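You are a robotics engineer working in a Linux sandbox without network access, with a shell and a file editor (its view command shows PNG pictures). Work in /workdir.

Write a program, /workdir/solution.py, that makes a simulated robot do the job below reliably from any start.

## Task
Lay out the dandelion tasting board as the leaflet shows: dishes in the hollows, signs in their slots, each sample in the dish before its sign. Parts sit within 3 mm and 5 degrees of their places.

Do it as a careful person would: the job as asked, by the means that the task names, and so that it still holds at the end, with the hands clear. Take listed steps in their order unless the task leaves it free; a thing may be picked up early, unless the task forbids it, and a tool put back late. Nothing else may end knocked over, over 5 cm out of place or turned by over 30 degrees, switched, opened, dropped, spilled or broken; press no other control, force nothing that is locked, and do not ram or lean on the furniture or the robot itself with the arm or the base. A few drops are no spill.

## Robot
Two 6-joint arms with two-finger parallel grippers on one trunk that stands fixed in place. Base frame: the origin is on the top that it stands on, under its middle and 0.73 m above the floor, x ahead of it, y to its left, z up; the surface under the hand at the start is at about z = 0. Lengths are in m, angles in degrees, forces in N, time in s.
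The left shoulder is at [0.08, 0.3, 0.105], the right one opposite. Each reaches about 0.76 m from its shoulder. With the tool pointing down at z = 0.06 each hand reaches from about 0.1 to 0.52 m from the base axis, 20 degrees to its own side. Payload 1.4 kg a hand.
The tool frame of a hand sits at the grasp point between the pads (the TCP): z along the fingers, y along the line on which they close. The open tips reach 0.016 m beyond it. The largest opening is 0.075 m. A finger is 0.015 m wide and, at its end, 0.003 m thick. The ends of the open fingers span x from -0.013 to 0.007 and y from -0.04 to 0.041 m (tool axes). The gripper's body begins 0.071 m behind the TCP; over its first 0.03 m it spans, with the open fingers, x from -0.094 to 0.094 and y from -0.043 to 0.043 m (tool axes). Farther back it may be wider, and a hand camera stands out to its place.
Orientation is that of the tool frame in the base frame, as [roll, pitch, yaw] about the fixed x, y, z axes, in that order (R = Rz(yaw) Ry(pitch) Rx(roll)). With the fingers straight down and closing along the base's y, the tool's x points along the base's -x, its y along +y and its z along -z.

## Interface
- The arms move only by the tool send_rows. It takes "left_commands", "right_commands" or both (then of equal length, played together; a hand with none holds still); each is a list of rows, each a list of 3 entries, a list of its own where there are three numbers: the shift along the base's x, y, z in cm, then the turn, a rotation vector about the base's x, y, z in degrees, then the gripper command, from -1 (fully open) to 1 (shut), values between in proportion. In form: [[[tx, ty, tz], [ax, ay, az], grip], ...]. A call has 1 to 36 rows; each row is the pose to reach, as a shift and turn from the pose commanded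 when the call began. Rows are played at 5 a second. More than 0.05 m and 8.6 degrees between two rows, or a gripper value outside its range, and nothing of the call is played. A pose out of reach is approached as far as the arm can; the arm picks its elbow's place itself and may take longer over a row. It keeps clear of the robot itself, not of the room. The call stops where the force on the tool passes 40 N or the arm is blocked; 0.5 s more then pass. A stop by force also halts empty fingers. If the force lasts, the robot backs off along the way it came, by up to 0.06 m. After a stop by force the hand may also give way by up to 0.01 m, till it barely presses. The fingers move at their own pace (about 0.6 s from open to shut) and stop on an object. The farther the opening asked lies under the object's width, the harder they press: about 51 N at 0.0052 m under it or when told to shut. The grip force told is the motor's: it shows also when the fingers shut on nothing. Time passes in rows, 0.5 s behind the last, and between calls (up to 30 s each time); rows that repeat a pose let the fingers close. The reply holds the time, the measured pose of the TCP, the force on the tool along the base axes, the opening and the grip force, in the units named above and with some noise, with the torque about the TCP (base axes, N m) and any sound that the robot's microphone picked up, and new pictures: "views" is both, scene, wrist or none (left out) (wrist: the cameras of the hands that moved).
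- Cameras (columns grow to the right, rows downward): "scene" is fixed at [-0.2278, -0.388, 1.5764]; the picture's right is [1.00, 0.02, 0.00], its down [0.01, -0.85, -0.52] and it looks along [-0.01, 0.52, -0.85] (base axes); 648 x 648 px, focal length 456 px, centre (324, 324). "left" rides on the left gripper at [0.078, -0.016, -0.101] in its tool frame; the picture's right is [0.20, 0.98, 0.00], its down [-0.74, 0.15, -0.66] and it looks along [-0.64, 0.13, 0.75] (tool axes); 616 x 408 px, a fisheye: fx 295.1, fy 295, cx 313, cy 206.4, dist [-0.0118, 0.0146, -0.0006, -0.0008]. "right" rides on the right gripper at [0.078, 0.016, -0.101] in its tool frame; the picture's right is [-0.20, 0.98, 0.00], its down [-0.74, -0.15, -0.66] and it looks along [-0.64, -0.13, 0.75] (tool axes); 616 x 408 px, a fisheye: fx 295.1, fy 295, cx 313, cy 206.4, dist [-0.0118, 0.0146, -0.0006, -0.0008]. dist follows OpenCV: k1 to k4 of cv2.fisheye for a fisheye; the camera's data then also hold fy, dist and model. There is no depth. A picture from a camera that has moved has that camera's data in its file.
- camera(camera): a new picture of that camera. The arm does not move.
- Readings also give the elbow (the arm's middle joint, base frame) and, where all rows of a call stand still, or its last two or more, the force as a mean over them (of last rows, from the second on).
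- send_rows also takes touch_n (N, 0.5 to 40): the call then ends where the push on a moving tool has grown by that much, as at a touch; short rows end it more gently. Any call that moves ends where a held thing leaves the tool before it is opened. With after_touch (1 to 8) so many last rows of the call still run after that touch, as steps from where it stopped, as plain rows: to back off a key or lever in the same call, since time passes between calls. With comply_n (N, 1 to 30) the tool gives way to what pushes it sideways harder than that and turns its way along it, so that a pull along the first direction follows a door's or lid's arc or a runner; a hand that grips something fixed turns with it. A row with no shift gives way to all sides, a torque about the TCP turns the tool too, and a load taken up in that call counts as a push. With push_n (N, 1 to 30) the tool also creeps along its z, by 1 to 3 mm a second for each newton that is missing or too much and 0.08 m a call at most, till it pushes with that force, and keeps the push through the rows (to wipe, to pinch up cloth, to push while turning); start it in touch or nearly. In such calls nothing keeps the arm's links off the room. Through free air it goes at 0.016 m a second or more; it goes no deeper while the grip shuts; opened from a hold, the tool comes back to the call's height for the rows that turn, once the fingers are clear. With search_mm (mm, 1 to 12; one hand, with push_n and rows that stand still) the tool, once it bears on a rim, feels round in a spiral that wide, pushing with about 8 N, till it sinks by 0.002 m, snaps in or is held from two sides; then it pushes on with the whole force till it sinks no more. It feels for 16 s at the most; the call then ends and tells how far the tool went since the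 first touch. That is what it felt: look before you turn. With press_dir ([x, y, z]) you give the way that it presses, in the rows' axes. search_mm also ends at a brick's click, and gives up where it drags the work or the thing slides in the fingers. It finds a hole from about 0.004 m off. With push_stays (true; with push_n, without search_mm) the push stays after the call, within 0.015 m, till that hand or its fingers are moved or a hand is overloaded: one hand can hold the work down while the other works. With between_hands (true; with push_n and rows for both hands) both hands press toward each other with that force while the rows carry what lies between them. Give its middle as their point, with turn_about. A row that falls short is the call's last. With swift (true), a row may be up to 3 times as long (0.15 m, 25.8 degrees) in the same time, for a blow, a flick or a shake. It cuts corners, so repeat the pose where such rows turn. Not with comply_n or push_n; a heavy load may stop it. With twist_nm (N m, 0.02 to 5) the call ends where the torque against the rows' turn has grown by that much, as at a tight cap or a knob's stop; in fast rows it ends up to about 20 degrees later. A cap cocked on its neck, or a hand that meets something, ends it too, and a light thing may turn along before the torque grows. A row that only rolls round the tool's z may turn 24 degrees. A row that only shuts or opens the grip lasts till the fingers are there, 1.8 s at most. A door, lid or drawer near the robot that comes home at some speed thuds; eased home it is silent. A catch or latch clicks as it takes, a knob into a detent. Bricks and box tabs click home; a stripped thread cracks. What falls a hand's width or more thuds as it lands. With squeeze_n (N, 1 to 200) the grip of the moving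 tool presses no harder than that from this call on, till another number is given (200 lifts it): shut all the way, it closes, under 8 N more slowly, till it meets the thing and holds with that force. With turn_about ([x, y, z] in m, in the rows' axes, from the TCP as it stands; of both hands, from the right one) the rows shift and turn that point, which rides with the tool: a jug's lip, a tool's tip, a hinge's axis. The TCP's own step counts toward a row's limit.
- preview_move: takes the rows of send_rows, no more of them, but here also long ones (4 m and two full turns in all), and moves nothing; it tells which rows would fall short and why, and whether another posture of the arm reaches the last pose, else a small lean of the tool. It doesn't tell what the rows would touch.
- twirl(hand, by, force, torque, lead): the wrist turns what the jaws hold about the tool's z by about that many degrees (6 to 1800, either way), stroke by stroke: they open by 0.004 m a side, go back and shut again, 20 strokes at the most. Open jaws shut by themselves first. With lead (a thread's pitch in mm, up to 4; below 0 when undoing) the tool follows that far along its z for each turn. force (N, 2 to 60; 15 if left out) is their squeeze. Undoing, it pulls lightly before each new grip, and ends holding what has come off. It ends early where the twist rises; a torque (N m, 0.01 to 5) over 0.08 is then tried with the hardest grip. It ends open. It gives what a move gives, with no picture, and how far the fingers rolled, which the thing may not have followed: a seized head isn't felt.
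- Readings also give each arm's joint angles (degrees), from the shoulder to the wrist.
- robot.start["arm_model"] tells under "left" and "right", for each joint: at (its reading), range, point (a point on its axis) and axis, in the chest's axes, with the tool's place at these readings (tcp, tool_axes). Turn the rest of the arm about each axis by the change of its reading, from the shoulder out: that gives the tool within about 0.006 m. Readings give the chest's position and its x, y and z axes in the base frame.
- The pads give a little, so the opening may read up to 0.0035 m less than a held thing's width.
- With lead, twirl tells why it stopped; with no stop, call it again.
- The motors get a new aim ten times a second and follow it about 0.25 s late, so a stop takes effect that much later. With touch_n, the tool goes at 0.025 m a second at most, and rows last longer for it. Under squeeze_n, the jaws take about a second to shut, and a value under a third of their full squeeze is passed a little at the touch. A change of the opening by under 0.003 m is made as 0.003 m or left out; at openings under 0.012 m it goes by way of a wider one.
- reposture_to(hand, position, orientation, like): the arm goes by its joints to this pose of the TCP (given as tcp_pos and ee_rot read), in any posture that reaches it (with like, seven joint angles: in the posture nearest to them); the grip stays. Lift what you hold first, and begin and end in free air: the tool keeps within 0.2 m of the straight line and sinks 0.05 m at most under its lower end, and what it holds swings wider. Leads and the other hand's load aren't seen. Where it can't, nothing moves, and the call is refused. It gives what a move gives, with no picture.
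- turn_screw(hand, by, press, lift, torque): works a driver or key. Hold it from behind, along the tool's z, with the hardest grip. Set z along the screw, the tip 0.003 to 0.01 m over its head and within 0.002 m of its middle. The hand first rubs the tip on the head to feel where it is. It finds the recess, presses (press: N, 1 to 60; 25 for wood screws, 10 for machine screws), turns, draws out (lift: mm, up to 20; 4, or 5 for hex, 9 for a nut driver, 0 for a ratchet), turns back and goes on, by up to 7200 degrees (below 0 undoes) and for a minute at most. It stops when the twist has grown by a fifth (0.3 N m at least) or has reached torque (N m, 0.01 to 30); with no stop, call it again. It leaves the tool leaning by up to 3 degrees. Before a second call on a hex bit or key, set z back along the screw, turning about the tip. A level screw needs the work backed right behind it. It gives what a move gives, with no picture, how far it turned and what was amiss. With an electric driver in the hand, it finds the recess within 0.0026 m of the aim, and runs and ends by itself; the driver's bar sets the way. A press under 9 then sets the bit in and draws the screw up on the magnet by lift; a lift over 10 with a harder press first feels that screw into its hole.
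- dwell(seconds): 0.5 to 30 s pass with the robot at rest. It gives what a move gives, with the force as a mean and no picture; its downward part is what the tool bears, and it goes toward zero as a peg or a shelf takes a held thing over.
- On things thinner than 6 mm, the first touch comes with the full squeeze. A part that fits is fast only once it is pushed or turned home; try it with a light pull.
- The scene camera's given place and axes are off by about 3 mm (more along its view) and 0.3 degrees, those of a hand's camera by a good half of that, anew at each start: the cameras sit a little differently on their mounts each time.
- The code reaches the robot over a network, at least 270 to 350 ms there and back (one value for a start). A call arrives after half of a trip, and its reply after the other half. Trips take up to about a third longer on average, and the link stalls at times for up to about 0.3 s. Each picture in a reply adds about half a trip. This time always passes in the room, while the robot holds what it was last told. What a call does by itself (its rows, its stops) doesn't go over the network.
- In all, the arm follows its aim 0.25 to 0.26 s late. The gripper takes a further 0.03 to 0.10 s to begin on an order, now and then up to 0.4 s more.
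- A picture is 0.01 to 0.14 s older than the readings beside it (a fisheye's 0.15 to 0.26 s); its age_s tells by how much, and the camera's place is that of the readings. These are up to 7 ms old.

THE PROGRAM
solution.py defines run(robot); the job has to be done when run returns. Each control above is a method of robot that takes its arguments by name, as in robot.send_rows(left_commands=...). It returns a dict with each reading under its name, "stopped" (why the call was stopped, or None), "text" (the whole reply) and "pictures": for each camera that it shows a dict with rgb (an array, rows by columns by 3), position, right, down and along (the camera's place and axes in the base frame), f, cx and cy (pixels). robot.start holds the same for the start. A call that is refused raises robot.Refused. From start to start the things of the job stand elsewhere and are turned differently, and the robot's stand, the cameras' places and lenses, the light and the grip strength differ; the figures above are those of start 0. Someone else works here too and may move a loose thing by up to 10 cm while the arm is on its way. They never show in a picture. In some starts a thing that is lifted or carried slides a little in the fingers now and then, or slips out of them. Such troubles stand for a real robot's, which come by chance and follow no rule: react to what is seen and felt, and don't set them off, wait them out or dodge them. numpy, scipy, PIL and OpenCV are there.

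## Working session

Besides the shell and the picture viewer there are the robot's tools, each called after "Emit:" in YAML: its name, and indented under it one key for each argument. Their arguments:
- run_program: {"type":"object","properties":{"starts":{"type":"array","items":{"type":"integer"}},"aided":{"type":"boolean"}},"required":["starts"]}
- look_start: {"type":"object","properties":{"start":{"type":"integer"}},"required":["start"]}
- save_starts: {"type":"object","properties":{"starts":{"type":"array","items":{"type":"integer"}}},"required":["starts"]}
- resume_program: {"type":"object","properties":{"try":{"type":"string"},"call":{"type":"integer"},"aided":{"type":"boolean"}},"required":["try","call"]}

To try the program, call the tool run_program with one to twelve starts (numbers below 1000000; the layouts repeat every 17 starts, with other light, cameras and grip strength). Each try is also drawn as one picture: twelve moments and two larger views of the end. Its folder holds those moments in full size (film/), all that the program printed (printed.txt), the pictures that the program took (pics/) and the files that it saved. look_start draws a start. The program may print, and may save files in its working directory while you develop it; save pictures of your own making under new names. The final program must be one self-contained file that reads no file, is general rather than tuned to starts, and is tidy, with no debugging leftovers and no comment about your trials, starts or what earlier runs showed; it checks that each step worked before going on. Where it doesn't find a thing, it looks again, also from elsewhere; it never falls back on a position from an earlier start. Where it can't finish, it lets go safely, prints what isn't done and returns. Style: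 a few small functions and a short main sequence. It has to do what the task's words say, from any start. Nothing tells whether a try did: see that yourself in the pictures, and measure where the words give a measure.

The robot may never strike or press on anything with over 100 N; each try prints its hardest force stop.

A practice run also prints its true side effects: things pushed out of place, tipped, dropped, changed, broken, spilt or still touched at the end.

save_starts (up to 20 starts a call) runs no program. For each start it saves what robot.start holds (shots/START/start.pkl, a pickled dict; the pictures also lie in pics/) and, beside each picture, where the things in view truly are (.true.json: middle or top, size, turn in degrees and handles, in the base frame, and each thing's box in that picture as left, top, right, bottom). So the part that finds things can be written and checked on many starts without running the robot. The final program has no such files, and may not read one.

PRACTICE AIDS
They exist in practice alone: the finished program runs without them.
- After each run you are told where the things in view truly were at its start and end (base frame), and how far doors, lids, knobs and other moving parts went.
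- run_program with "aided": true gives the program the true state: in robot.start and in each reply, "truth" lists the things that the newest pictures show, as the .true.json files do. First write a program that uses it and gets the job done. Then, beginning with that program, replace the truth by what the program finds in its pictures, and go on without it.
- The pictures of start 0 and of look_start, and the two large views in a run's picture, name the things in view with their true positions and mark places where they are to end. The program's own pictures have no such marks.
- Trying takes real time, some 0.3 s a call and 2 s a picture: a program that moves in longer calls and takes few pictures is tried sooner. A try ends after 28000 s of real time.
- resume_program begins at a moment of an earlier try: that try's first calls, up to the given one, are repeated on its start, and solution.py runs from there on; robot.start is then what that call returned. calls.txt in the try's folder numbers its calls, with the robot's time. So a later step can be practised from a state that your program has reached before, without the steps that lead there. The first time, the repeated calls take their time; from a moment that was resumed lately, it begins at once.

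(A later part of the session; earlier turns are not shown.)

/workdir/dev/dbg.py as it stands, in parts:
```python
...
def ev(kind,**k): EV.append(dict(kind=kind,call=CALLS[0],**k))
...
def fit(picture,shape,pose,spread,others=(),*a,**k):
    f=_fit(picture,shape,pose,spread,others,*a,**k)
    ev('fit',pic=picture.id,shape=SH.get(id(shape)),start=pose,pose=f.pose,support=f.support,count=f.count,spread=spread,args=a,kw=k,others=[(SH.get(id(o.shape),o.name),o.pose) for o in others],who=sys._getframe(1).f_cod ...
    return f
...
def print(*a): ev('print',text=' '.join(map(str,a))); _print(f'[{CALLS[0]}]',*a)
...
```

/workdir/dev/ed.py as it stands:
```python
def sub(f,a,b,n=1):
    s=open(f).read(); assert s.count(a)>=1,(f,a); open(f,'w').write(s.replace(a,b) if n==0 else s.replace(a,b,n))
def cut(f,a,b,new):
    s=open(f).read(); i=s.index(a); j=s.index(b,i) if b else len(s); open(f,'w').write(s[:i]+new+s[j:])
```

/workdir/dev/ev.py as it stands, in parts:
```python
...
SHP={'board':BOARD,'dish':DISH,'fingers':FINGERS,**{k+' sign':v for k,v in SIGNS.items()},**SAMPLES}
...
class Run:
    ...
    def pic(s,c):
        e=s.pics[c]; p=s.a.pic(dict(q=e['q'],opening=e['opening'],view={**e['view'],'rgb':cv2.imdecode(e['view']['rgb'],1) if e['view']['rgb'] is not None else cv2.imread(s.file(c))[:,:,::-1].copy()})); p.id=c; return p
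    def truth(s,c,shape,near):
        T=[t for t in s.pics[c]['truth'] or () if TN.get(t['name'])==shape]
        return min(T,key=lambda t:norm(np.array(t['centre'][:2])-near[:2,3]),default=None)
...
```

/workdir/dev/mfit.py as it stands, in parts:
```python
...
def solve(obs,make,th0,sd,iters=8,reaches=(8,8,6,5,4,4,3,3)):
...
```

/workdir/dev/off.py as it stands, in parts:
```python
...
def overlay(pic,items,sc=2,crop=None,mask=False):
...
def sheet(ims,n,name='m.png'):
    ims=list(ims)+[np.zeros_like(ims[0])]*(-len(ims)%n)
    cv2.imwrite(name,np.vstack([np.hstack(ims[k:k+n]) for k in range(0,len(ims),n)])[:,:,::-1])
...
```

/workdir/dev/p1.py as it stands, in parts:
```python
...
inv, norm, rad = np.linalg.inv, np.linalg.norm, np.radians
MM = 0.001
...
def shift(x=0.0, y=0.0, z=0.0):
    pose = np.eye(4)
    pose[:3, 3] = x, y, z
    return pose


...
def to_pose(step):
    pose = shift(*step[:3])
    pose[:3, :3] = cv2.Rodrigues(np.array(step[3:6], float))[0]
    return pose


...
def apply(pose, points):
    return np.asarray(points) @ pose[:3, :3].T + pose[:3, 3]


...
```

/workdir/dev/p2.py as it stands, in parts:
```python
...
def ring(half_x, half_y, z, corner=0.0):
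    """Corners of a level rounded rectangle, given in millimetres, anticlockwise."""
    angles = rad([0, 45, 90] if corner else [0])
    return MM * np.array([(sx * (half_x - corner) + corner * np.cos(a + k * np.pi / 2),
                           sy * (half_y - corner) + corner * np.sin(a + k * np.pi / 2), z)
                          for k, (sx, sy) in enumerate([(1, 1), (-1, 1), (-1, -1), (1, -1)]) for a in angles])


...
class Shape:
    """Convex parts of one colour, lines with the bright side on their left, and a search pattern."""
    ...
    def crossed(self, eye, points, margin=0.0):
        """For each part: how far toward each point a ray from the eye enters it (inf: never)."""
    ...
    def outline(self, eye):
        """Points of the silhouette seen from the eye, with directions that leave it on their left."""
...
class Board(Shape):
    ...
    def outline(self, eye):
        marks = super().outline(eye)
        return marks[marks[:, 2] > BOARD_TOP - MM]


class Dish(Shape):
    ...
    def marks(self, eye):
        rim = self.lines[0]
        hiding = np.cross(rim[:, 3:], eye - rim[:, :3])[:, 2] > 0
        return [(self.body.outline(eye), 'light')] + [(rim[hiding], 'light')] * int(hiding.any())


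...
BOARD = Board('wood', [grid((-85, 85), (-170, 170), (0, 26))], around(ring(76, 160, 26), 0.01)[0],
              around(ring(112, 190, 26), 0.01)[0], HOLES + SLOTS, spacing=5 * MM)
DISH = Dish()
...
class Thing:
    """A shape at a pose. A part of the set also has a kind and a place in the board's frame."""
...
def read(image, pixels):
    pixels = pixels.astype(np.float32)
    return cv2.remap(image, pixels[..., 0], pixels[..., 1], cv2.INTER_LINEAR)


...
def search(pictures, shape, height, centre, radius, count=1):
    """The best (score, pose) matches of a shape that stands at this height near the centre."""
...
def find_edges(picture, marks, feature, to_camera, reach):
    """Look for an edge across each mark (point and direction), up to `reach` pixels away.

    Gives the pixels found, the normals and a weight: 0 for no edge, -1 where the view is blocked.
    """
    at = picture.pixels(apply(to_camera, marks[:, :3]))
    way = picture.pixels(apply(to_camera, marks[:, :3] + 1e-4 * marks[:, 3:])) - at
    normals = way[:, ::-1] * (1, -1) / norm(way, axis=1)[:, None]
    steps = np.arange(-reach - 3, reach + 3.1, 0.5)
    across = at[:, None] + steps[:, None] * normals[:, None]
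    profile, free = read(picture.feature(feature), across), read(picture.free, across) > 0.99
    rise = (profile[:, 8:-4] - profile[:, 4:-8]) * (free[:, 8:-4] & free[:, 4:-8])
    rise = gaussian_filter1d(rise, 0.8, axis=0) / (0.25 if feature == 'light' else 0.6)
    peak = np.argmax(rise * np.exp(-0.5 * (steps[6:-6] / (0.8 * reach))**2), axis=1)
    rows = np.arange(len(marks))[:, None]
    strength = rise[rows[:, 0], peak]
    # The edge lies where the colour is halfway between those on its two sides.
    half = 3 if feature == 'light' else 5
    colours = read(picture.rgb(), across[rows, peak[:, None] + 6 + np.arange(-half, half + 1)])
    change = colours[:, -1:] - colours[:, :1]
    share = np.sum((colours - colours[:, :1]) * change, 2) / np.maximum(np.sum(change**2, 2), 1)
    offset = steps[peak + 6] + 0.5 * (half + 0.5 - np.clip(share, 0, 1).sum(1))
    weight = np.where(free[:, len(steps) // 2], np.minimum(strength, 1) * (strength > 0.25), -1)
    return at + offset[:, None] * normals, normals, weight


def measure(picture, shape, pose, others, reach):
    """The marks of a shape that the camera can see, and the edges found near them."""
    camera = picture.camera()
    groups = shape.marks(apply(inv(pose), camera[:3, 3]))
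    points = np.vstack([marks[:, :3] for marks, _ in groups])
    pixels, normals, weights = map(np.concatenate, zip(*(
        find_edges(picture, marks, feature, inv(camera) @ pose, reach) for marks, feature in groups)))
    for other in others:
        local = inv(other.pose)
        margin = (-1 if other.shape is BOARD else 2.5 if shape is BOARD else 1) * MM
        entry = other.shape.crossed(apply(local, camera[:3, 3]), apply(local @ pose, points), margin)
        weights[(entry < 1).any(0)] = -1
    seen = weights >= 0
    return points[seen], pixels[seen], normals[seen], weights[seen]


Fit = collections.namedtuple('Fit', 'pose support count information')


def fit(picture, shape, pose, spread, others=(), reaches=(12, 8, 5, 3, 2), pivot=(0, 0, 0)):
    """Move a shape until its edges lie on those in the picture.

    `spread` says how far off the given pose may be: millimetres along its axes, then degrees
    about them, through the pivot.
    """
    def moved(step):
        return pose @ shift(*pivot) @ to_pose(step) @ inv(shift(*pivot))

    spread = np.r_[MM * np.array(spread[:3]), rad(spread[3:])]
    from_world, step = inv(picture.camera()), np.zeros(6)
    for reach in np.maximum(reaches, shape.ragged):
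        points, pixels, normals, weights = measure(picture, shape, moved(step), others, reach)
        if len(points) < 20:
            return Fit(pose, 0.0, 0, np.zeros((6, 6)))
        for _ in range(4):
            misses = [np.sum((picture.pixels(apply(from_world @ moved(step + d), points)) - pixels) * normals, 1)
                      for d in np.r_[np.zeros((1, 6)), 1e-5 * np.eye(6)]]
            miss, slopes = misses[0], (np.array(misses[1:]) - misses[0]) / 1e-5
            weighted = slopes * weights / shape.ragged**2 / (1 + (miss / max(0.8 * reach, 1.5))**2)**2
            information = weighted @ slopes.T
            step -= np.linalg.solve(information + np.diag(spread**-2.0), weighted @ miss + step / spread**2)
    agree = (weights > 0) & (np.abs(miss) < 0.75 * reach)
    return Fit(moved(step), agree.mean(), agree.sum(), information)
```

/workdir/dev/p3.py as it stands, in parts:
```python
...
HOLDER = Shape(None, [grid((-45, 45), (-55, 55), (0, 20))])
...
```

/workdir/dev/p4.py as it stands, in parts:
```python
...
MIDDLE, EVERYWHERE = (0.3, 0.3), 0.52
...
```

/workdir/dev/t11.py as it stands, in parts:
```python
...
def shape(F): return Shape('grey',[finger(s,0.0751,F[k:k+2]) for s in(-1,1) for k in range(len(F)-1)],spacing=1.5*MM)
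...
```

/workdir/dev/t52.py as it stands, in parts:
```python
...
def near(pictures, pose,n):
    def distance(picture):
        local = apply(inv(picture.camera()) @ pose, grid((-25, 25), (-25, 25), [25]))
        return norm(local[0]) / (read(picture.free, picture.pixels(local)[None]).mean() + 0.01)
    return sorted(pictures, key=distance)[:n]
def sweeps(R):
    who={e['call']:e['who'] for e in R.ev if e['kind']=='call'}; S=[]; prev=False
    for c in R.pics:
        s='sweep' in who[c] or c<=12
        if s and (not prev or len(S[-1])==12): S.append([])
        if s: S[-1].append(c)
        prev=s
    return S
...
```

View /workdir/dev/m.png

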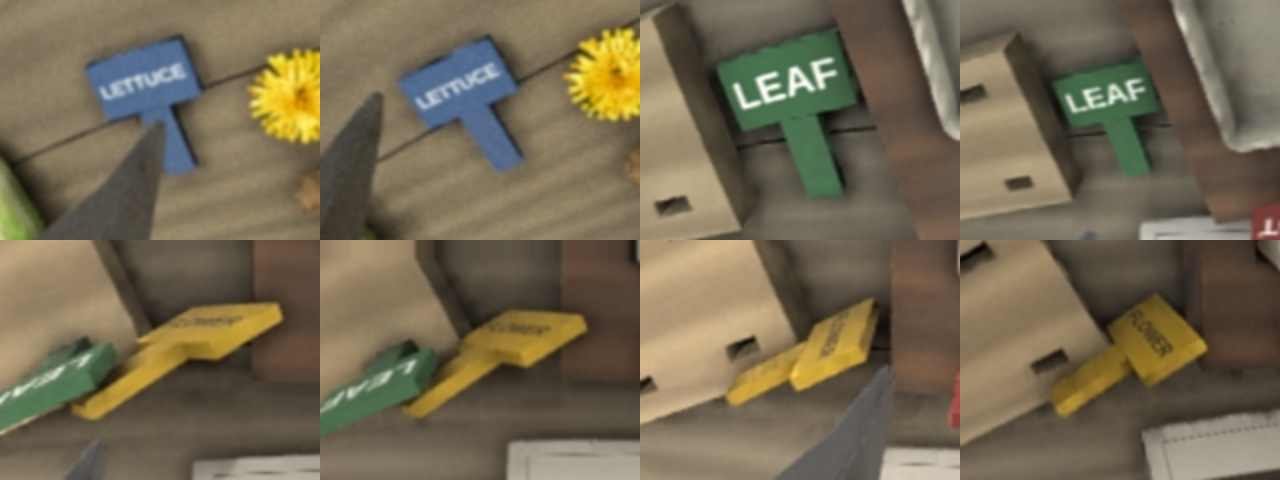

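```bash
cd /workdir/dev; grep -n "[ (]fit(" p?.py dbg.py; cat > /tmp/e.py <<'EOF'
from ed import *
cut('p2.py','def measure(','Fit = collections','''def measure(picture, shape, pose, others, reach):
    """The marks of a shape that the camera can see, each with the pixel, normal and weight of an edge near it."""
    camera, found = picture.camera(), [np.zeros((0, 8))]
    for marks, feature in shape.marks(apply(inv(pose), camera[:3, 3])):
        if len(marks):
            found.append(np.c_[marks[:, :3], find_edges(picture, marks, feature, inv(camera) @ pose, reach)])
    found = np.vstack(found)
    for other in others:
        local = inv(other.pose)
        margin = (-1 if other.shape is BOARD else 2.5 if shape is BOARD else 1) * MM
        entry = other.shape.crossed(apply(local, camera[:3, 3]), apply(local @ pose, found[:, :3]), margin)
        found = found[(entry >= 1).all(0)]
    return found[found[:, 7] >= 0]


''')
sub('p2.py','return at + offset[:, None] * normals, normals, weight','return np.c_[at + offset[:, None] * normals, normals, weight]')
sub('p2.py',"[(self.body.outline(eye), 'light')] + [(rim[hiding], 'light')] * int(hiding.any())","[(self.body.outline(eye), 'light'), (rim[hiding], 'light')]")
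s=open('p2.py').read(); i=s.index('def fit(')
open('p2.py','w').write(s[:i]+'''def fit(pictures, shape, pose, spread, others=(), reaches=(12, 8, 5, 3, 2), pivot=(0, 0, 0)):
    """Move a shape until its edges lie on those in the pictures.

    `spread` says how far off the given pose may be: millimetres along its axes, then degrees
    about them, through the pivot.
    """
    def moved(step):
        return pose @ shift(*pivot) @ to_pose(step) @ inv(shift(*pivot))

    def misses(step):
        return np.concatenate([np.sum((picture.pixels(apply(camera @ moved(step), marks[:, :3])) - marks[:, 3:5])
                                      * marks[:, 5:7], 1) for picture, camera, marks in zip(pictures, cameras, edges)])

    spread = np.r_[MM * np.array(spread[:3]), rad(spread[3:])]
    cameras, step = [inv(picture.camera()) for picture in pictures], np.zeros(6)
    for reach in np.maximum(reaches, shape.ragged):
        edges = [measure(picture, shape, moved(step), others, reach) for picture in pictures]
        weights = np.vstack(edges)[:, 7]
        if len(weights) < 20:
            return Fit(pose, 0.0, 0, np.zeros((6, 6)))
        for _ in range(4):
            miss = misses(step)
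            slopes = np.array([misses(step + nudge) - miss for nudge in 1e-5 * np.eye(6)]) / 1e-5
            weighted = slopes * weights / shape.ragged**2 / (1 + (miss / max(0.8 * reach, 1.5))**2)**2
            information = weighted @ slopes.T
            step -= np.linalg.solve(information + np.diag(spread**-2.0), weighted @ miss + step / spread**2)
    agree = (weights > 0) & (np.abs(miss) < 0.75 * reach)
    return Fit(moved(step), agree.mean(), agree.sum(), information)
''')
import re
for f in ('p4.py','p5.py'):
    s=open(f).read(); s=re.sub(r'([ (])fit\(picture,',r'\1fit([picture],',s); open(f,'w').write(s)
sub('dbg.py',"ev('fit',pic=picture.id,","ev('fit',pic=max(p.id for p in picture),npics=len(picture),")
EOF
PYTHONPATH=. python3 /tmp/e.py; grep -n "[ (]fit(" p4.py p5.py; cat ed.py
cat > t53.py <<'EOF'
exec(open('/workdir/dev/t52.py').read().split("if __name__")[0])
def tumble(pictures, shape, pose, turns, N=3000, rounds=12, keep=150, decay=0.8):
    middle = shape.inside.mean(0)
    probes = np.r_[shape.inside,shape.outside] - middle
    weights = np.r_[np.full(len(shape.inside), 1 / len(shape.inside)), np.full(len(shape.outside), -1 / len(shape.outside))]
    spread, random, best = np.r_[0.012, 0.012, 0.012, rad(turns)], np.random.default_rng(0), np.zeros((1, 6))
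    for scale in decay**np.arange(rounds):
        trials = random.choice(best, N) + scale * spread * random.normal(size=(N, 6))
        points = probes @ Rotation.from_rotvec(-trials[:, 3:]).as_matrix() + trials[:, None, :3] + middle
        score = 0
        for picture in pictures:
            pixels = picture.pixels(apply(inv(picture.camera()) @ pose, points))
            score += read(picture.free * (picture.feature(shape.colour) - 0.5), pixels)@weights
        best = trials[np.argsort(-score)[:keep]]
    return score.max()/len(pictures), [pose @ shift(*middle) @ to_pose(b) @ shift(*-middle) for b in best[:60:6]]
if __name__=='__main__':
  ims=[]
  for n,name,after in (('021_start149','lettuce sign',190),('021_start136','sprig sign',248),('021_start139','bloom sign',183),('021_start139','bloom sign',370),('021_start143','sprig sign',211),('021_start149','root',404),('021_start139','lettuce',306)):
    R=Run(n); S=[s for s in sweeps(R) if s[0]>=after][:2]
    for s in S:
        P=[R.pic(c) for c in s]; sh=SHP[name]; t=[t for t in (R.truth(c,name,np.eye(4)) for c in s) if t][0]; t0=time.time()
        seed=Shape(sh.colour,[sh.corners],ring(4,4,50),ring(45,45,50,44)) if 'sign' in name else sh
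        st=[e['state'] for e in R.ev if e['kind']=='lay' and e['call']>s[0]][0]; oth=[Thing('b',BOARD,st['board']),Thing('h',HOLDER,st['holder'])]+[Thing('d',DISH,p) for p in st['parts'][:4]]
        pose=min((p for _,p in search(P,seed,-0.03 if 'sign' in name else 0.02,MIDDLE,EVERYWHERE,3)),key=lambda p:norm(p[:2,3]-t['centre'][:2]))
        Q=near(P,pose,3); q,Ts=tumble(Q,sh,pose,(70,70,70) if 'sign' in name else (0,12,8))
        fs=[fit(Q,sh,T,(8,8,8,15 if 'sign' in name else 1,15,15),oth,(12,12,8,8,5,3,2),sh.inside.mean(0)) for T in Ts]; f=max(fs,key=lambda f:f.support)
        print(n[-3:],name,s[0],'true',t['centre'],t['yaw'],t['tilt'],'%.0fs %.2f'%(time.time()-t0,q),np.array([f.support for f in fs]))
        for X in (Ts[0],f.pose): print('     ',(apply(X,(0,0,sh.high[2]/2))-t['centre'])*1000,'tilt %.0f'%np.degrees(np.arccos(X[2,2])),end='')
        print()
        if s is S[0]: ims+=[overlay(p,[(sh,Ts[0],(0,255,255)),(sh,f.pose,(255,0,255))],2,(220,200)) for p in Q]
  sheet(ims,6)
EOF
python3 t53.py
```

```text
p2.py:337:def fit(picture, shape, pose, spread, others=(), reaches=(12, 8, 5, 3, 2), pivot=(0, 0, 0)):
p4.py:29:        shifts.append(to_step(inv(tool) @ fit(picture, FINGERS, tool, (3, 3, 3, 0.05, 0.05, 0.05)).pose)[:3])
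p4.py:58:        fits = [(picture, fit(picture, BOARD, pose, spread, (), reaches)) for picture, pose in guesses]
p4.py:154:        seen = max((fit(picture, BOARD, rough, (15, 15, 1, 0.3, 0.3, 5), (), (18, 12, 8, 5, 3, 2))
p4.py:167:            return fit(picture, thing.shape, thing.pose, (4, 4, 1, 0.3, 0.3, 1), self.others(thing), reaches)
p4.py:212:        return fit(picture, part.shape, pose, spread, self.others(part), reaches)
p5.py:63:        return fit(picture, part.shape, tool @ held, (2.5, 1.5, 2.5, 1, 2.5, 1.5), bench.others(part),
dbg.py:21:def fit(picture,shape,pose,spread,others=(),*a,**k):
p4.py:29:        shifts.append(to_step(inv(tool) @ fit([picture], FINGERS, tool, (3, 3, 3, 0.05, 0.05, 0.05)).pose)[:3])
p4.py:58:        fits = [(picture, fit([picture], BOARD, pose, spread, (), reaches)) for picture, pose in guesses]
p4.py:154:        seen = max((fit([picture], BOARD, rough, (15, 15, 1, 0.3, 0.3, 5), (), (18, 12, 8, 5, 3, 2))
p4.py:167:            return fit([picture], thing.shape, thing.pose, (4, 4, 1, 0.3, 0.3, 1), self.others(thing), reaches)
p4.py:212:        return fit([picture], part.shape, pose, spread, self.others(part), reaches)
p5.py:63:        return fit([picture], part.shape, tool @ held, (2.5, 1.5, 2.5, 1, 2.5, 1.5), bench.others(part),
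def sub(f,a,b,n=1):
    s=open(f).read(); assert s.count(a)>=1,(f,a); open(f,'w').write(s.replace(a,b) if n==0 else s.replace(a,b,n))
def cut(f,a,b,new):
    s=open(f).read(); i=s.index(a); j=s.index(b,i) if b else len(s); open(f,'w').write(s[:i]+new+s[j:])
149 lettuce sign 191 true [0.216, 0.134, 0.003] -95.0 90 2s 1.00 [0.86 0.86 0.86 0.61 0.87 0.86 0.86 0.86 0.86 0.86]
      [-4.65  2.98  2.64] tilt 82      [-1.92 -0.31 -0.95] tilt 87
149 lettuce sign 203 true [0.216, 0.134, 0.003] -95.0 90 2s 1.00 [0.88 0.88 0.89 0.89 0.89 0.89 0.88 0.88 0.88 0.88]
      [-6.07  4.95  2.02] tilt 78      [-2.19 -0.3  -0.45] tilt 87
136 sprig sign 250 true [0.474, 0.115, 0.003] -85.0 90 2s 0.85 [0.83 0.83 0.84 0.84 0.83 0.83 0.83 0.84 0.84 0.84]
      [ 1.18 -0.53  3.98] tilt 93      [ 3.68 -0.67 -0.63] tilt 86
136 sprig sign 262 true [0.474, 0.115, 0.003] -85.0 90 2s 0.93 [0.81 0.81 0.82 0.81 0.82 0.81 0.81 0.8  0.82 0.81]
      [ 0.61 -0.63  2.67] tilt 85      [ 3.02 -0.62 -0.17] tilt 85
139 bloom sign 185 true [0.416, 0.163, 0.042] 108.0 132 2s 0.93 [0.84 0.83 0.84 0.84 0.83 0.83 0.83 0.84 0.83 0.83]
      [ 0.81  0.28 -2.28] tilt 133      [ 0.53 -0.66 -0.8 ] tilt 132
139 bloom sign 197 true [0.416, 0.163, 0.042] 108.0 132 2s 0.96 [0.87 0.87 0.87 0.87 0.87 0.87 0.87 0.87 0.87 0.87]
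      [ 4.14 -3.16 -5.39] tilt 131      [ 0.88 -0.86 -0.74] tilt 132
139 bloom sign 383 true [0.42, 0.155, 0.027] 107.0 97 2s 0.92 [0.91 0.91 0.91 0.91 0.91 0.91 0.91 0.91 0.91 0.91]
      [ 2.36 -3.07  2.27] tilt 104      [ 1.   -2.01 -0.88] tilt 97
139 bloom sign 395 true [0.42, 0.155, 0.027] 107.0 97 2s 0.82 [0.84 0.84 0.84 0.84 0.84 0.84 0.84 0.84 0.84 0.84]
      [ 3.83 -4.69 -1.27] tilt 100      [ 0.76 -1.32 -0.83] tilt 98
143 sprig sign 212 true [0.435, 0.374, 0.039] 180.0 90 2s 0.79 [0.88 0.88 0.88 0.87 0.88 0.88 0.88 0.87 0.87 0.88]
      [ 0.94  2.3  -2.05] tilt 90      [ 1.19  0.59 -1.96] tilt 90
143 sprig sign 224 true [0.435, 0.374, 0.039] 180.0 90 2s 0.87 [0.9 0.9 0.9 0.9 0.9 0.9 0.9 0.9 0.9 0.9]
      [ 3.4   1.53 -3.55] tilt 91      [ 1.28  0.01 -2.03] tilt 89
149 root 414 true [0.387, 0.198, 0.045] 2.0 15 2s 0.79 [0.94 0.95 0.92 0.94 0.94 0.94 0.92 0.94 0.94 0.94]
      [ 9.93  0.17 -5.19] tilt 15      [-1.44 -0.29 -1.03] tilt 15
149 root 473 true [0.387, 0.2, 0.044] 2.0 15 2s 0.82 [0.91 0.91 0.91 0.91 0.91 0.91 0.91 0.91 0.9  0.91]
      [11.04 -2.04 -1.48] tilt 18      [-1.52 -0.36  0.38] tilt 15
139 lettuce 309 true [0.35, 0.49, 0.041] -5.0 46 2s 0.78 [0.62 0.64 0.66 0.63 0.64 0.66 0.66 0.64 0.65 0.63]
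      [11.85  2.05 -6.53] tilt 6      [ 3.41 -0.65 -0.12] tilt 1
139 lettuce 322 true [0.35, 0.49, 0.041] -5.0 46 2s 0.90 [0.7  0.7  0.71 0.69 0.68 0.7  0.7  0.71 0.7  0.7 ]
      [ 2.03 -1.65  0.25] tilt 4      [ 1.22 -2.5   2.2 ] tilt 1
```

View /workdir/dev/m.png

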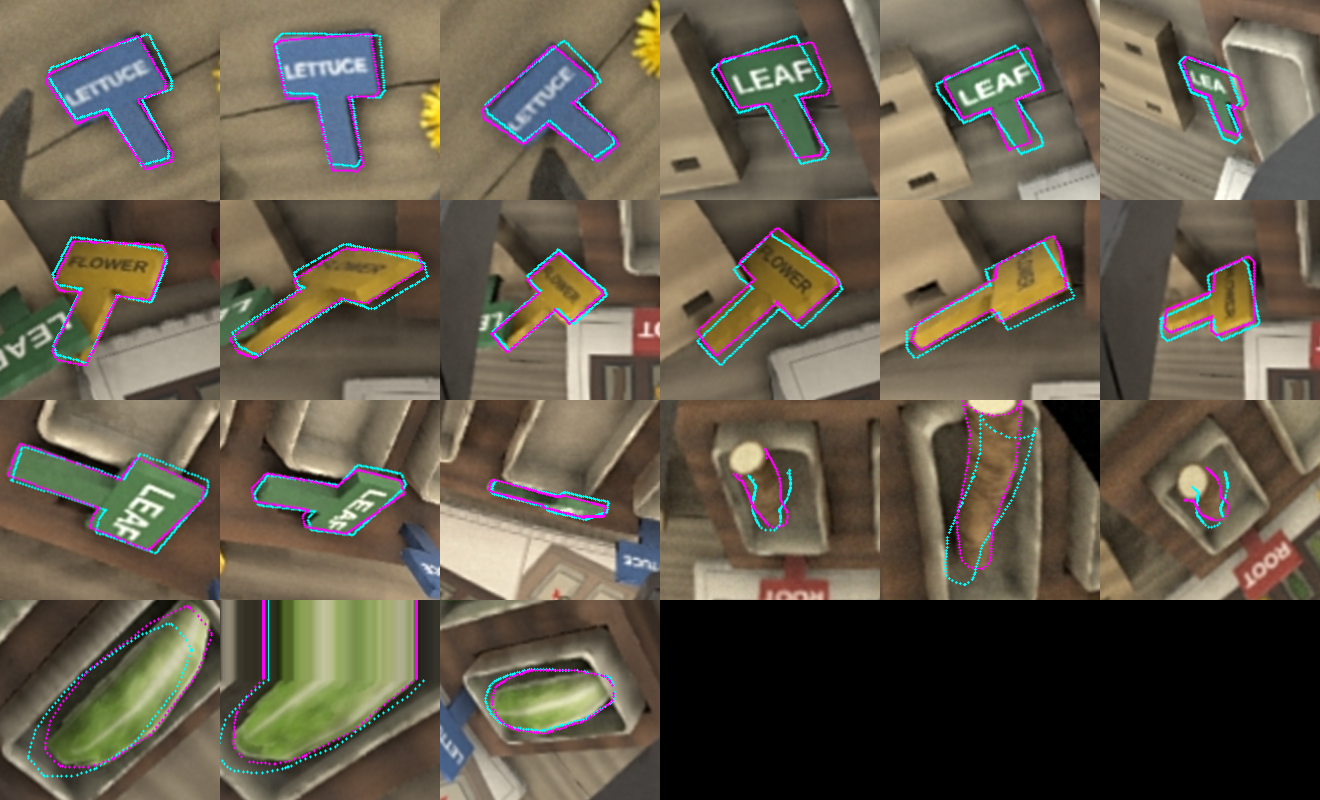

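```bash
cd /workdir/dev; ls; cat mk.sh; wc -l p*.py dbg.py; cat p1.py
```

```text
a.txt
all_left0.png
all_left1.png
all_scene0.png
all_scene1.png
b.txt
base0.py
bfit.py
c1.pkl
c13.pkl
c3.pkl
d0.py
dbg.py
ds0.pkl
ds11.pkl
ds12.pkl
ds15.pkl
ds2.pkl
ds20.pkl
ds5.pkl
ds8.pkl
ds9.pkl
e1.py
e2.py
e3.py
e4.py
ed.py
ev.py
evl.py
fits.pkl
geo.py
kin.py
lay.py
lg.py
m.png
m1.py
m2.png
m2.py
m3.py
m4.py
m5.py
m6.py
mfit.py
mk.sh
mont.py
obs.pkl
obs.py
off.py
old17
old18
old20
p1.py
p2.py
p3.py
p4.py
p4_old.py
p5.py
shp.py
sobs.pkl
summ.py
t1.py
t10.py
t11.py
t12.py
t13.py
t14.py
t15.py
t16.py
t17.py
t18.py
t19.py
t2.py
t20.py
t21.py
t22.py
t23.py
t24.py
t25.py
t26.py
t27.py
t28.py
t29.py
t3.py
t30.py
t31.py
t32.py
t33.py
t34.py
t35.py
t36.py
t37.py
t38.py
t39.py
t4.py
t40.py
t41.py
t42.py
t43.py
t44.py
t45.py
t46.py
t47.py
t48.py
t49.py
t5.py
t50.py
t51.py
t52.py
t53.py
t6.py
t7.py
t8.py
t9.py
vis.py
#!/bin/bash
# mk.sh final | mk.sh dev "extra python"
cd /workdir/dev
if [ "$1" = final ]; then cat p1.py p2.py p3.py p4.py p5.py > ../solution.py
else cat p1.py p2.py p3.py p4.py p5.py dbg.py > ../solution.py; echo "$2" >> ../solution.py; fi
python3 -m py_compile ../solution.py && wc -l ../solution.py
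  258 p1.py
  363 p2.py
  168 p3.py
  265 p4.py
  278 p4_old.py
  255 p5.py
   85 dbg.py
 1672 total
"""Lay out the dandelion tasting board with the left arm and the camera on its wrist.

Lengths are in metres and poses are 4x4 matrices. The world frame lies on the table.
A thing's own frame lies under its middle, with x pointing away from the robot once
the thing is in its place.
"""
import collections
import contextlib
import copy
import functools
import itertools

import cv2
import numpy as np
from scipy.ndimage import gaussian_filter1d
from scipy.optimize import least_squares
from scipy.spatial import ConvexHull
from scipy.spatial.transform import Rotation

inv, norm, rad = np.linalg.inv, np.linalg.norm, np.radians
MM = 0.001


class Trouble(Exception):
    """A step did not work out; the table has to be looked over again."""


# ---------------------------------------------------------------- poses

def shift(x=0.0, y=0.0, z=0.0):
    pose = np.eye(4)
    pose[:3, 3] = x, y, z
    return pose


def turn(axis, angle):
    """Turn about the x, y or z axis (0, 1, 2) by an angle in radians."""
    pose, i, j = np.eye(4), (axis + 1) % 3, (axis + 2) % 3
    pose[i, i] = pose[j, j] = np.cos(angle)
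    pose[j, i], pose[i, j] = np.sin(angle), -np.sin(angle)
    return pose


def placed(x, y, z=0.0, yaw=0.0):
    return shift(x, y, z) @ turn(2, rad(yaw))


def pointing(tilt=0.0, lean=0.0):
    """Fingers down and closing along y, their tips tilted ahead and leaning to the left."""
    return turn(0, rad(lean)) @ turn(1, np.pi - rad(tilt))


def to_pose(step):
    pose = shift(*step[:3])
    pose[:3, :3] = cv2.Rodrigues(np.array(step[3:6], float))[0]
    return pose


def to_step(pose):
    return np.r_[pose[:3, 3], Rotation.from_matrix(pose[:3, :3]).as_rotvec()]


def apply(pose, points):
    return np.asarray(points) @ pose[:3, :3].T + pose[:3, 3]


def heading(pose):
    return np.degrees(np.arctan2(pose[1, 0], pose[0, 0]))


def level(pose, z=0.0):
    return placed(*pose[:2, 3], z, heading(pose))


def apart(a, b):
    """Distance and angle (degrees) between two poses."""
    step = to_step(inv(a) @ b)
    return norm(step[:3]), np.degrees(norm(step[3:]))


def between(a, b, share):
    turned = to_pose(share * to_step(inv(a) @ b))
    return shift(*(share * (b - a)[:3, 3])) @ a @ shift(*-turned[:3, 3]) @ turned


# ---------------------------------------------------------------- arm

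BASE = np.array([0.06, 0.3, 0.105])
SHOULDER, UPPER_ARM, FOREARM, WRIST = 0.02, 0.264, (-0.06, 0, 0.245), 0.0741
HAND = np.array([0.044, 0, 0.1661])
LOWEST, HIGHEST = rad([-140, -83, 27, -83, 8, -112]), rad([165, 113, 170, 83, 172, 112])
WIDEST = 0.075
BACKLASH = rad(0.18)
SHAKE = rad([1, 1, -1, 1, 1, -1])  # turns every joint, yet hardly moves the fingertips


def forward(q):
    """Tool pose for six joint angles."""
    return (shift(*BASE) @ turn(2, -q[0]) @ shift(SHOULDER) @ turn(1, q[1]) @ shift(z=UPPER_ARM)
            @ turn(1, q[2]) @ shift(*FOREARM) @ turn(1, q[3]) @ shift(z=WRIST)
            @ turn(0, np.pi / 2 - q[4]) @ turn(2, -q[5]) @ shift(*HAND))


def inverse(pose):
    """Joint angles for a tool pose; the elbow comes out straight where the pose is too far."""
    wrist = pose[:3, 3] - pose[:3, :3] @ HAND - BASE
    azimuth = np.arctan2(wrist[1], wrist[0])
    m = turn(2, -azimuth) @ pose
    pitch = np.arctan2(m[0, 2], m[2, 2]) % (2 * np.pi)
    out = np.hypot(wrist[0], wrist[1]) - SHOULDER - WRIST * np.sin(pitch)
    up = wrist[2] - WRIST * np.cos(pitch)
    lower, crook = norm(FOREARM), np.arctan2(-FOREARM[0], FOREARM[2])
    bend = np.arccos(np.clip((out**2 + up**2 - UPPER_ARM**2 - lower**2) / (2 * UPPER_ARM * lower), -1, 1))
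    lift = np.arctan2(out, up) - np.arctan2(lower * np.sin(bend), UPPER_ARM + lower * np.cos(bend))
    return np.array([-azimuth, lift, bend + crook, pitch - lift - bend - crook,
                     np.pi / 2 + np.arcsin(np.clip(m[1, 2], -1, 1)), -np.arctan2(m[1, 0], m[1, 1])])


def row_count(a, b):
    """How many rows it takes from one set of joint angles to another."""
    distance, angle = apart(forward(a), forward(b))
    return int(max(distance / 0.04, angle / 7)) + 1


def tool_reading(reply):
    pose = shift(*reply['left_tcp_pos'])
    pose[:3, :3] = Rotation.from_euler('xyz', reply['left_ee_rot'], degrees=True).as_matrix()
    return pose


class Arm:
    """The left arm. It takes true poses: its calibration turns them into joint readings."""

    def __init__(self, robot):
        self.robot, self.reply = robot, robot.start
        view = robot.start['pictures']['left']
        camera = shift(*view['position'])
        camera[:3, :3] = Rotation.from_matrix(np.c_[view['right'], view['down'], view['along']]).as_matrix()
        self.given_mount = inv(tool_reading(self.reply)) @ camera
        self.aim = self.sent = self.first_joints = self.joints()
        self.sag = np.zeros(6)  # how far each joint has to be told beyond its aim
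        self.gap, self.squeeze, self.slack = WIDEST, 20, 0.0
        self.set_errors(np.zeros(18))

    def set_errors(self, errors):
        """Errors of the six joint readings, of the arm's stand and of the camera's mount."""
        self.errors, self.offsets = errors, errors[:6]
        drift = forward(self.first_joints) - forward(self.first_joints + self.offsets)
        self.stand = to_pose(errors[6:12]) @ shift(*drift[:3, 3])
        self.from_world = inv(self.stand)
        self.mount = to_pose(errors[12:]) @ self.given_mount

    def joints(self):
        return inverse(tool_reading(self.reply))

    def opening(self):
        return self.reply['left_opening']

    def pose_at(self, q):
        return self.stand @ forward(q + self.offsets)

    def joints_for(self, pose):
        return inverse(self.from_world @ pose) - self.offsets

    def true_joints(self):
        return self.joints() + [self.slack, 0, 0, 0, 0, 0]

    def pose(self):
        return self.pose_at(self.true_joints())

    def reaches(self, pose, spare=0.0):
        q = self.joints_for(pose)
        return bool(np.all(q > LOWEST + rad(spare)) and np.all(q < HIGHEST - rad(spare)))

    def rows(self, path):
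        """Joint angles as rows for the robot."""
        origin, grip = forward(self.sent), float(np.clip(1 - 2 * self.gap / WIDEST, -1, 1))
        return [[(100 * (pose - origin)[:3, 3]).tolist(), np.degrees(to_step(pose @ inv(origin))[3:]).tolist(), grip]
                for pose in map(forward, path)]

    def allows(self, poses, gap):
        """Whether the robot's check against its own body lets the hand, so far open, go through these poses."""
        if gap != self.gap:
            self.grip(gap)
        path = [self.joints_for(pose) for pose in poses]
        rows = self.rows(list(np.linspace(self.aim, path[0], 7)[1:]) + path[1:])
        return 'fall short' not in self.robot.preview_move(left_commands=rows)['text']

    def play(self, path, view=False):
        """Move through a list of joint angles."""
        stops = [self.sent] + [np.clip(q + self.sag, LOWEST - rad(1), HIGHEST + rad(1)) for q in path]
        orders = np.vstack([np.linspace(a, b, row_count(a, b) + 1)[1:] for a, b in zip(stops, stops[1:])])
        swung = [step for step in np.diff(stops, axis=0)[:, 0] if abs(step) > 2 * BACKLASH]
        self.slack = -BACKLASH * np.sign(swung[-1]) if swung else self.slack
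        while len(orders):
            chunk, orders = orders[:36], orders[36:]
            shown = 'wrist' if view and not len(orders) else 'none'
            try:
                self.reply = self.robot.send_rows(left_commands=self.rows(chunk), views=shown, squeeze_n=self.squeeze)
            except self.robot.Refused as refusal:
                raise Trouble(refusal) from refusal
            self.sent = chunk[-1]
            if self.reply['stopped']:
                self.aim = self.sent = self.joints()
                raise Trouble(self.reply['stopped'])
            if 'out of reach' in self.reply['text']:
                self.aim, self.sent = self.joints(), self.joints() + self.sag
                raise Trouble('the arm is in its own way')
        self.aim = path[-1]

    def rows_along(self, course, pace):
        """Joint angles along course(0..1), easing in and out, about `pace` apart at most."""
        poses = [forward(course(share)) for share in np.linspace(0, 1, 9)]
        steps = np.array([apart(a, b) for a, b in zip(poses, poses[1:])])
        count = int(8 * np.pi / 2 * max(steps[:, 0].max() / pace, steps[:, 1].max() / 6)) + 1
        return [course(0.5 - 0.5 * np.cos(np.pi * k / count)) for k in range(1, count + 1)]

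    def line_to(self, goal, pace):
        if not self.reaches(goal, -1):
            raise Trouble('the arm does not reach that far')
        start = self.pose_at(self.aim)
        return self.rows_along(lambda share: self.joints_for(between(start, goal, share)), pace)

    def slide(self, goal, pace=0.012):
        """Go to a pose along a straight line."""
        self.play(self.line_to(goal, pace))

    def swing(self, *goals):
        """Go through poses by the joints, and take a picture at the last."""
        stops = [self.aim] + [self.joints_for(goal) for goal in goals]
        path = [q for a, b in zip(stops, stops[1:]) for q in self.rows_along(lambda share: a + share * (b - a), 0.03)]
        self.play(path + stops[-1:] * 8, view=True)
        return Picture(self)

    def settle(self, goal, learn=0.6, pace=0.012):
        """Slide to a pose, shake off the joints' friction and take a picture.

        The share `learn` of what the joints then lack is made up for in later moves. A share
        under 1 is for moves that may end on something, and is kept from making the arm press.
        """
        path = self.line_to(goal, pace)
        self.play(path + [path[-1] + SHAKE * k / 10 * (-1)**k for k in range(10, -1, -1)] + path[-1:], view=True)
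        most = rad(2.5 if learn == 1 else 0.25)
        self.sag = np.clip(self.sag + np.clip(learn * (self.aim - self.joints()), -most, most), -rad(2.5), rad(2.5))
        self.slack = 0.0
        return Picture(self)

    def held_up(self):
        """How far the hand has stayed above its aim."""
        return (self.pose() - self.pose_at(self.aim))[2, 3]

    def grip(self, gap, squeeze=20):
        self.gap, self.squeeze = gap, squeeze
        self.play([self.aim] * 6)

    def look(self):
        self.play([self.aim], view=True)
        return Picture(self)
```

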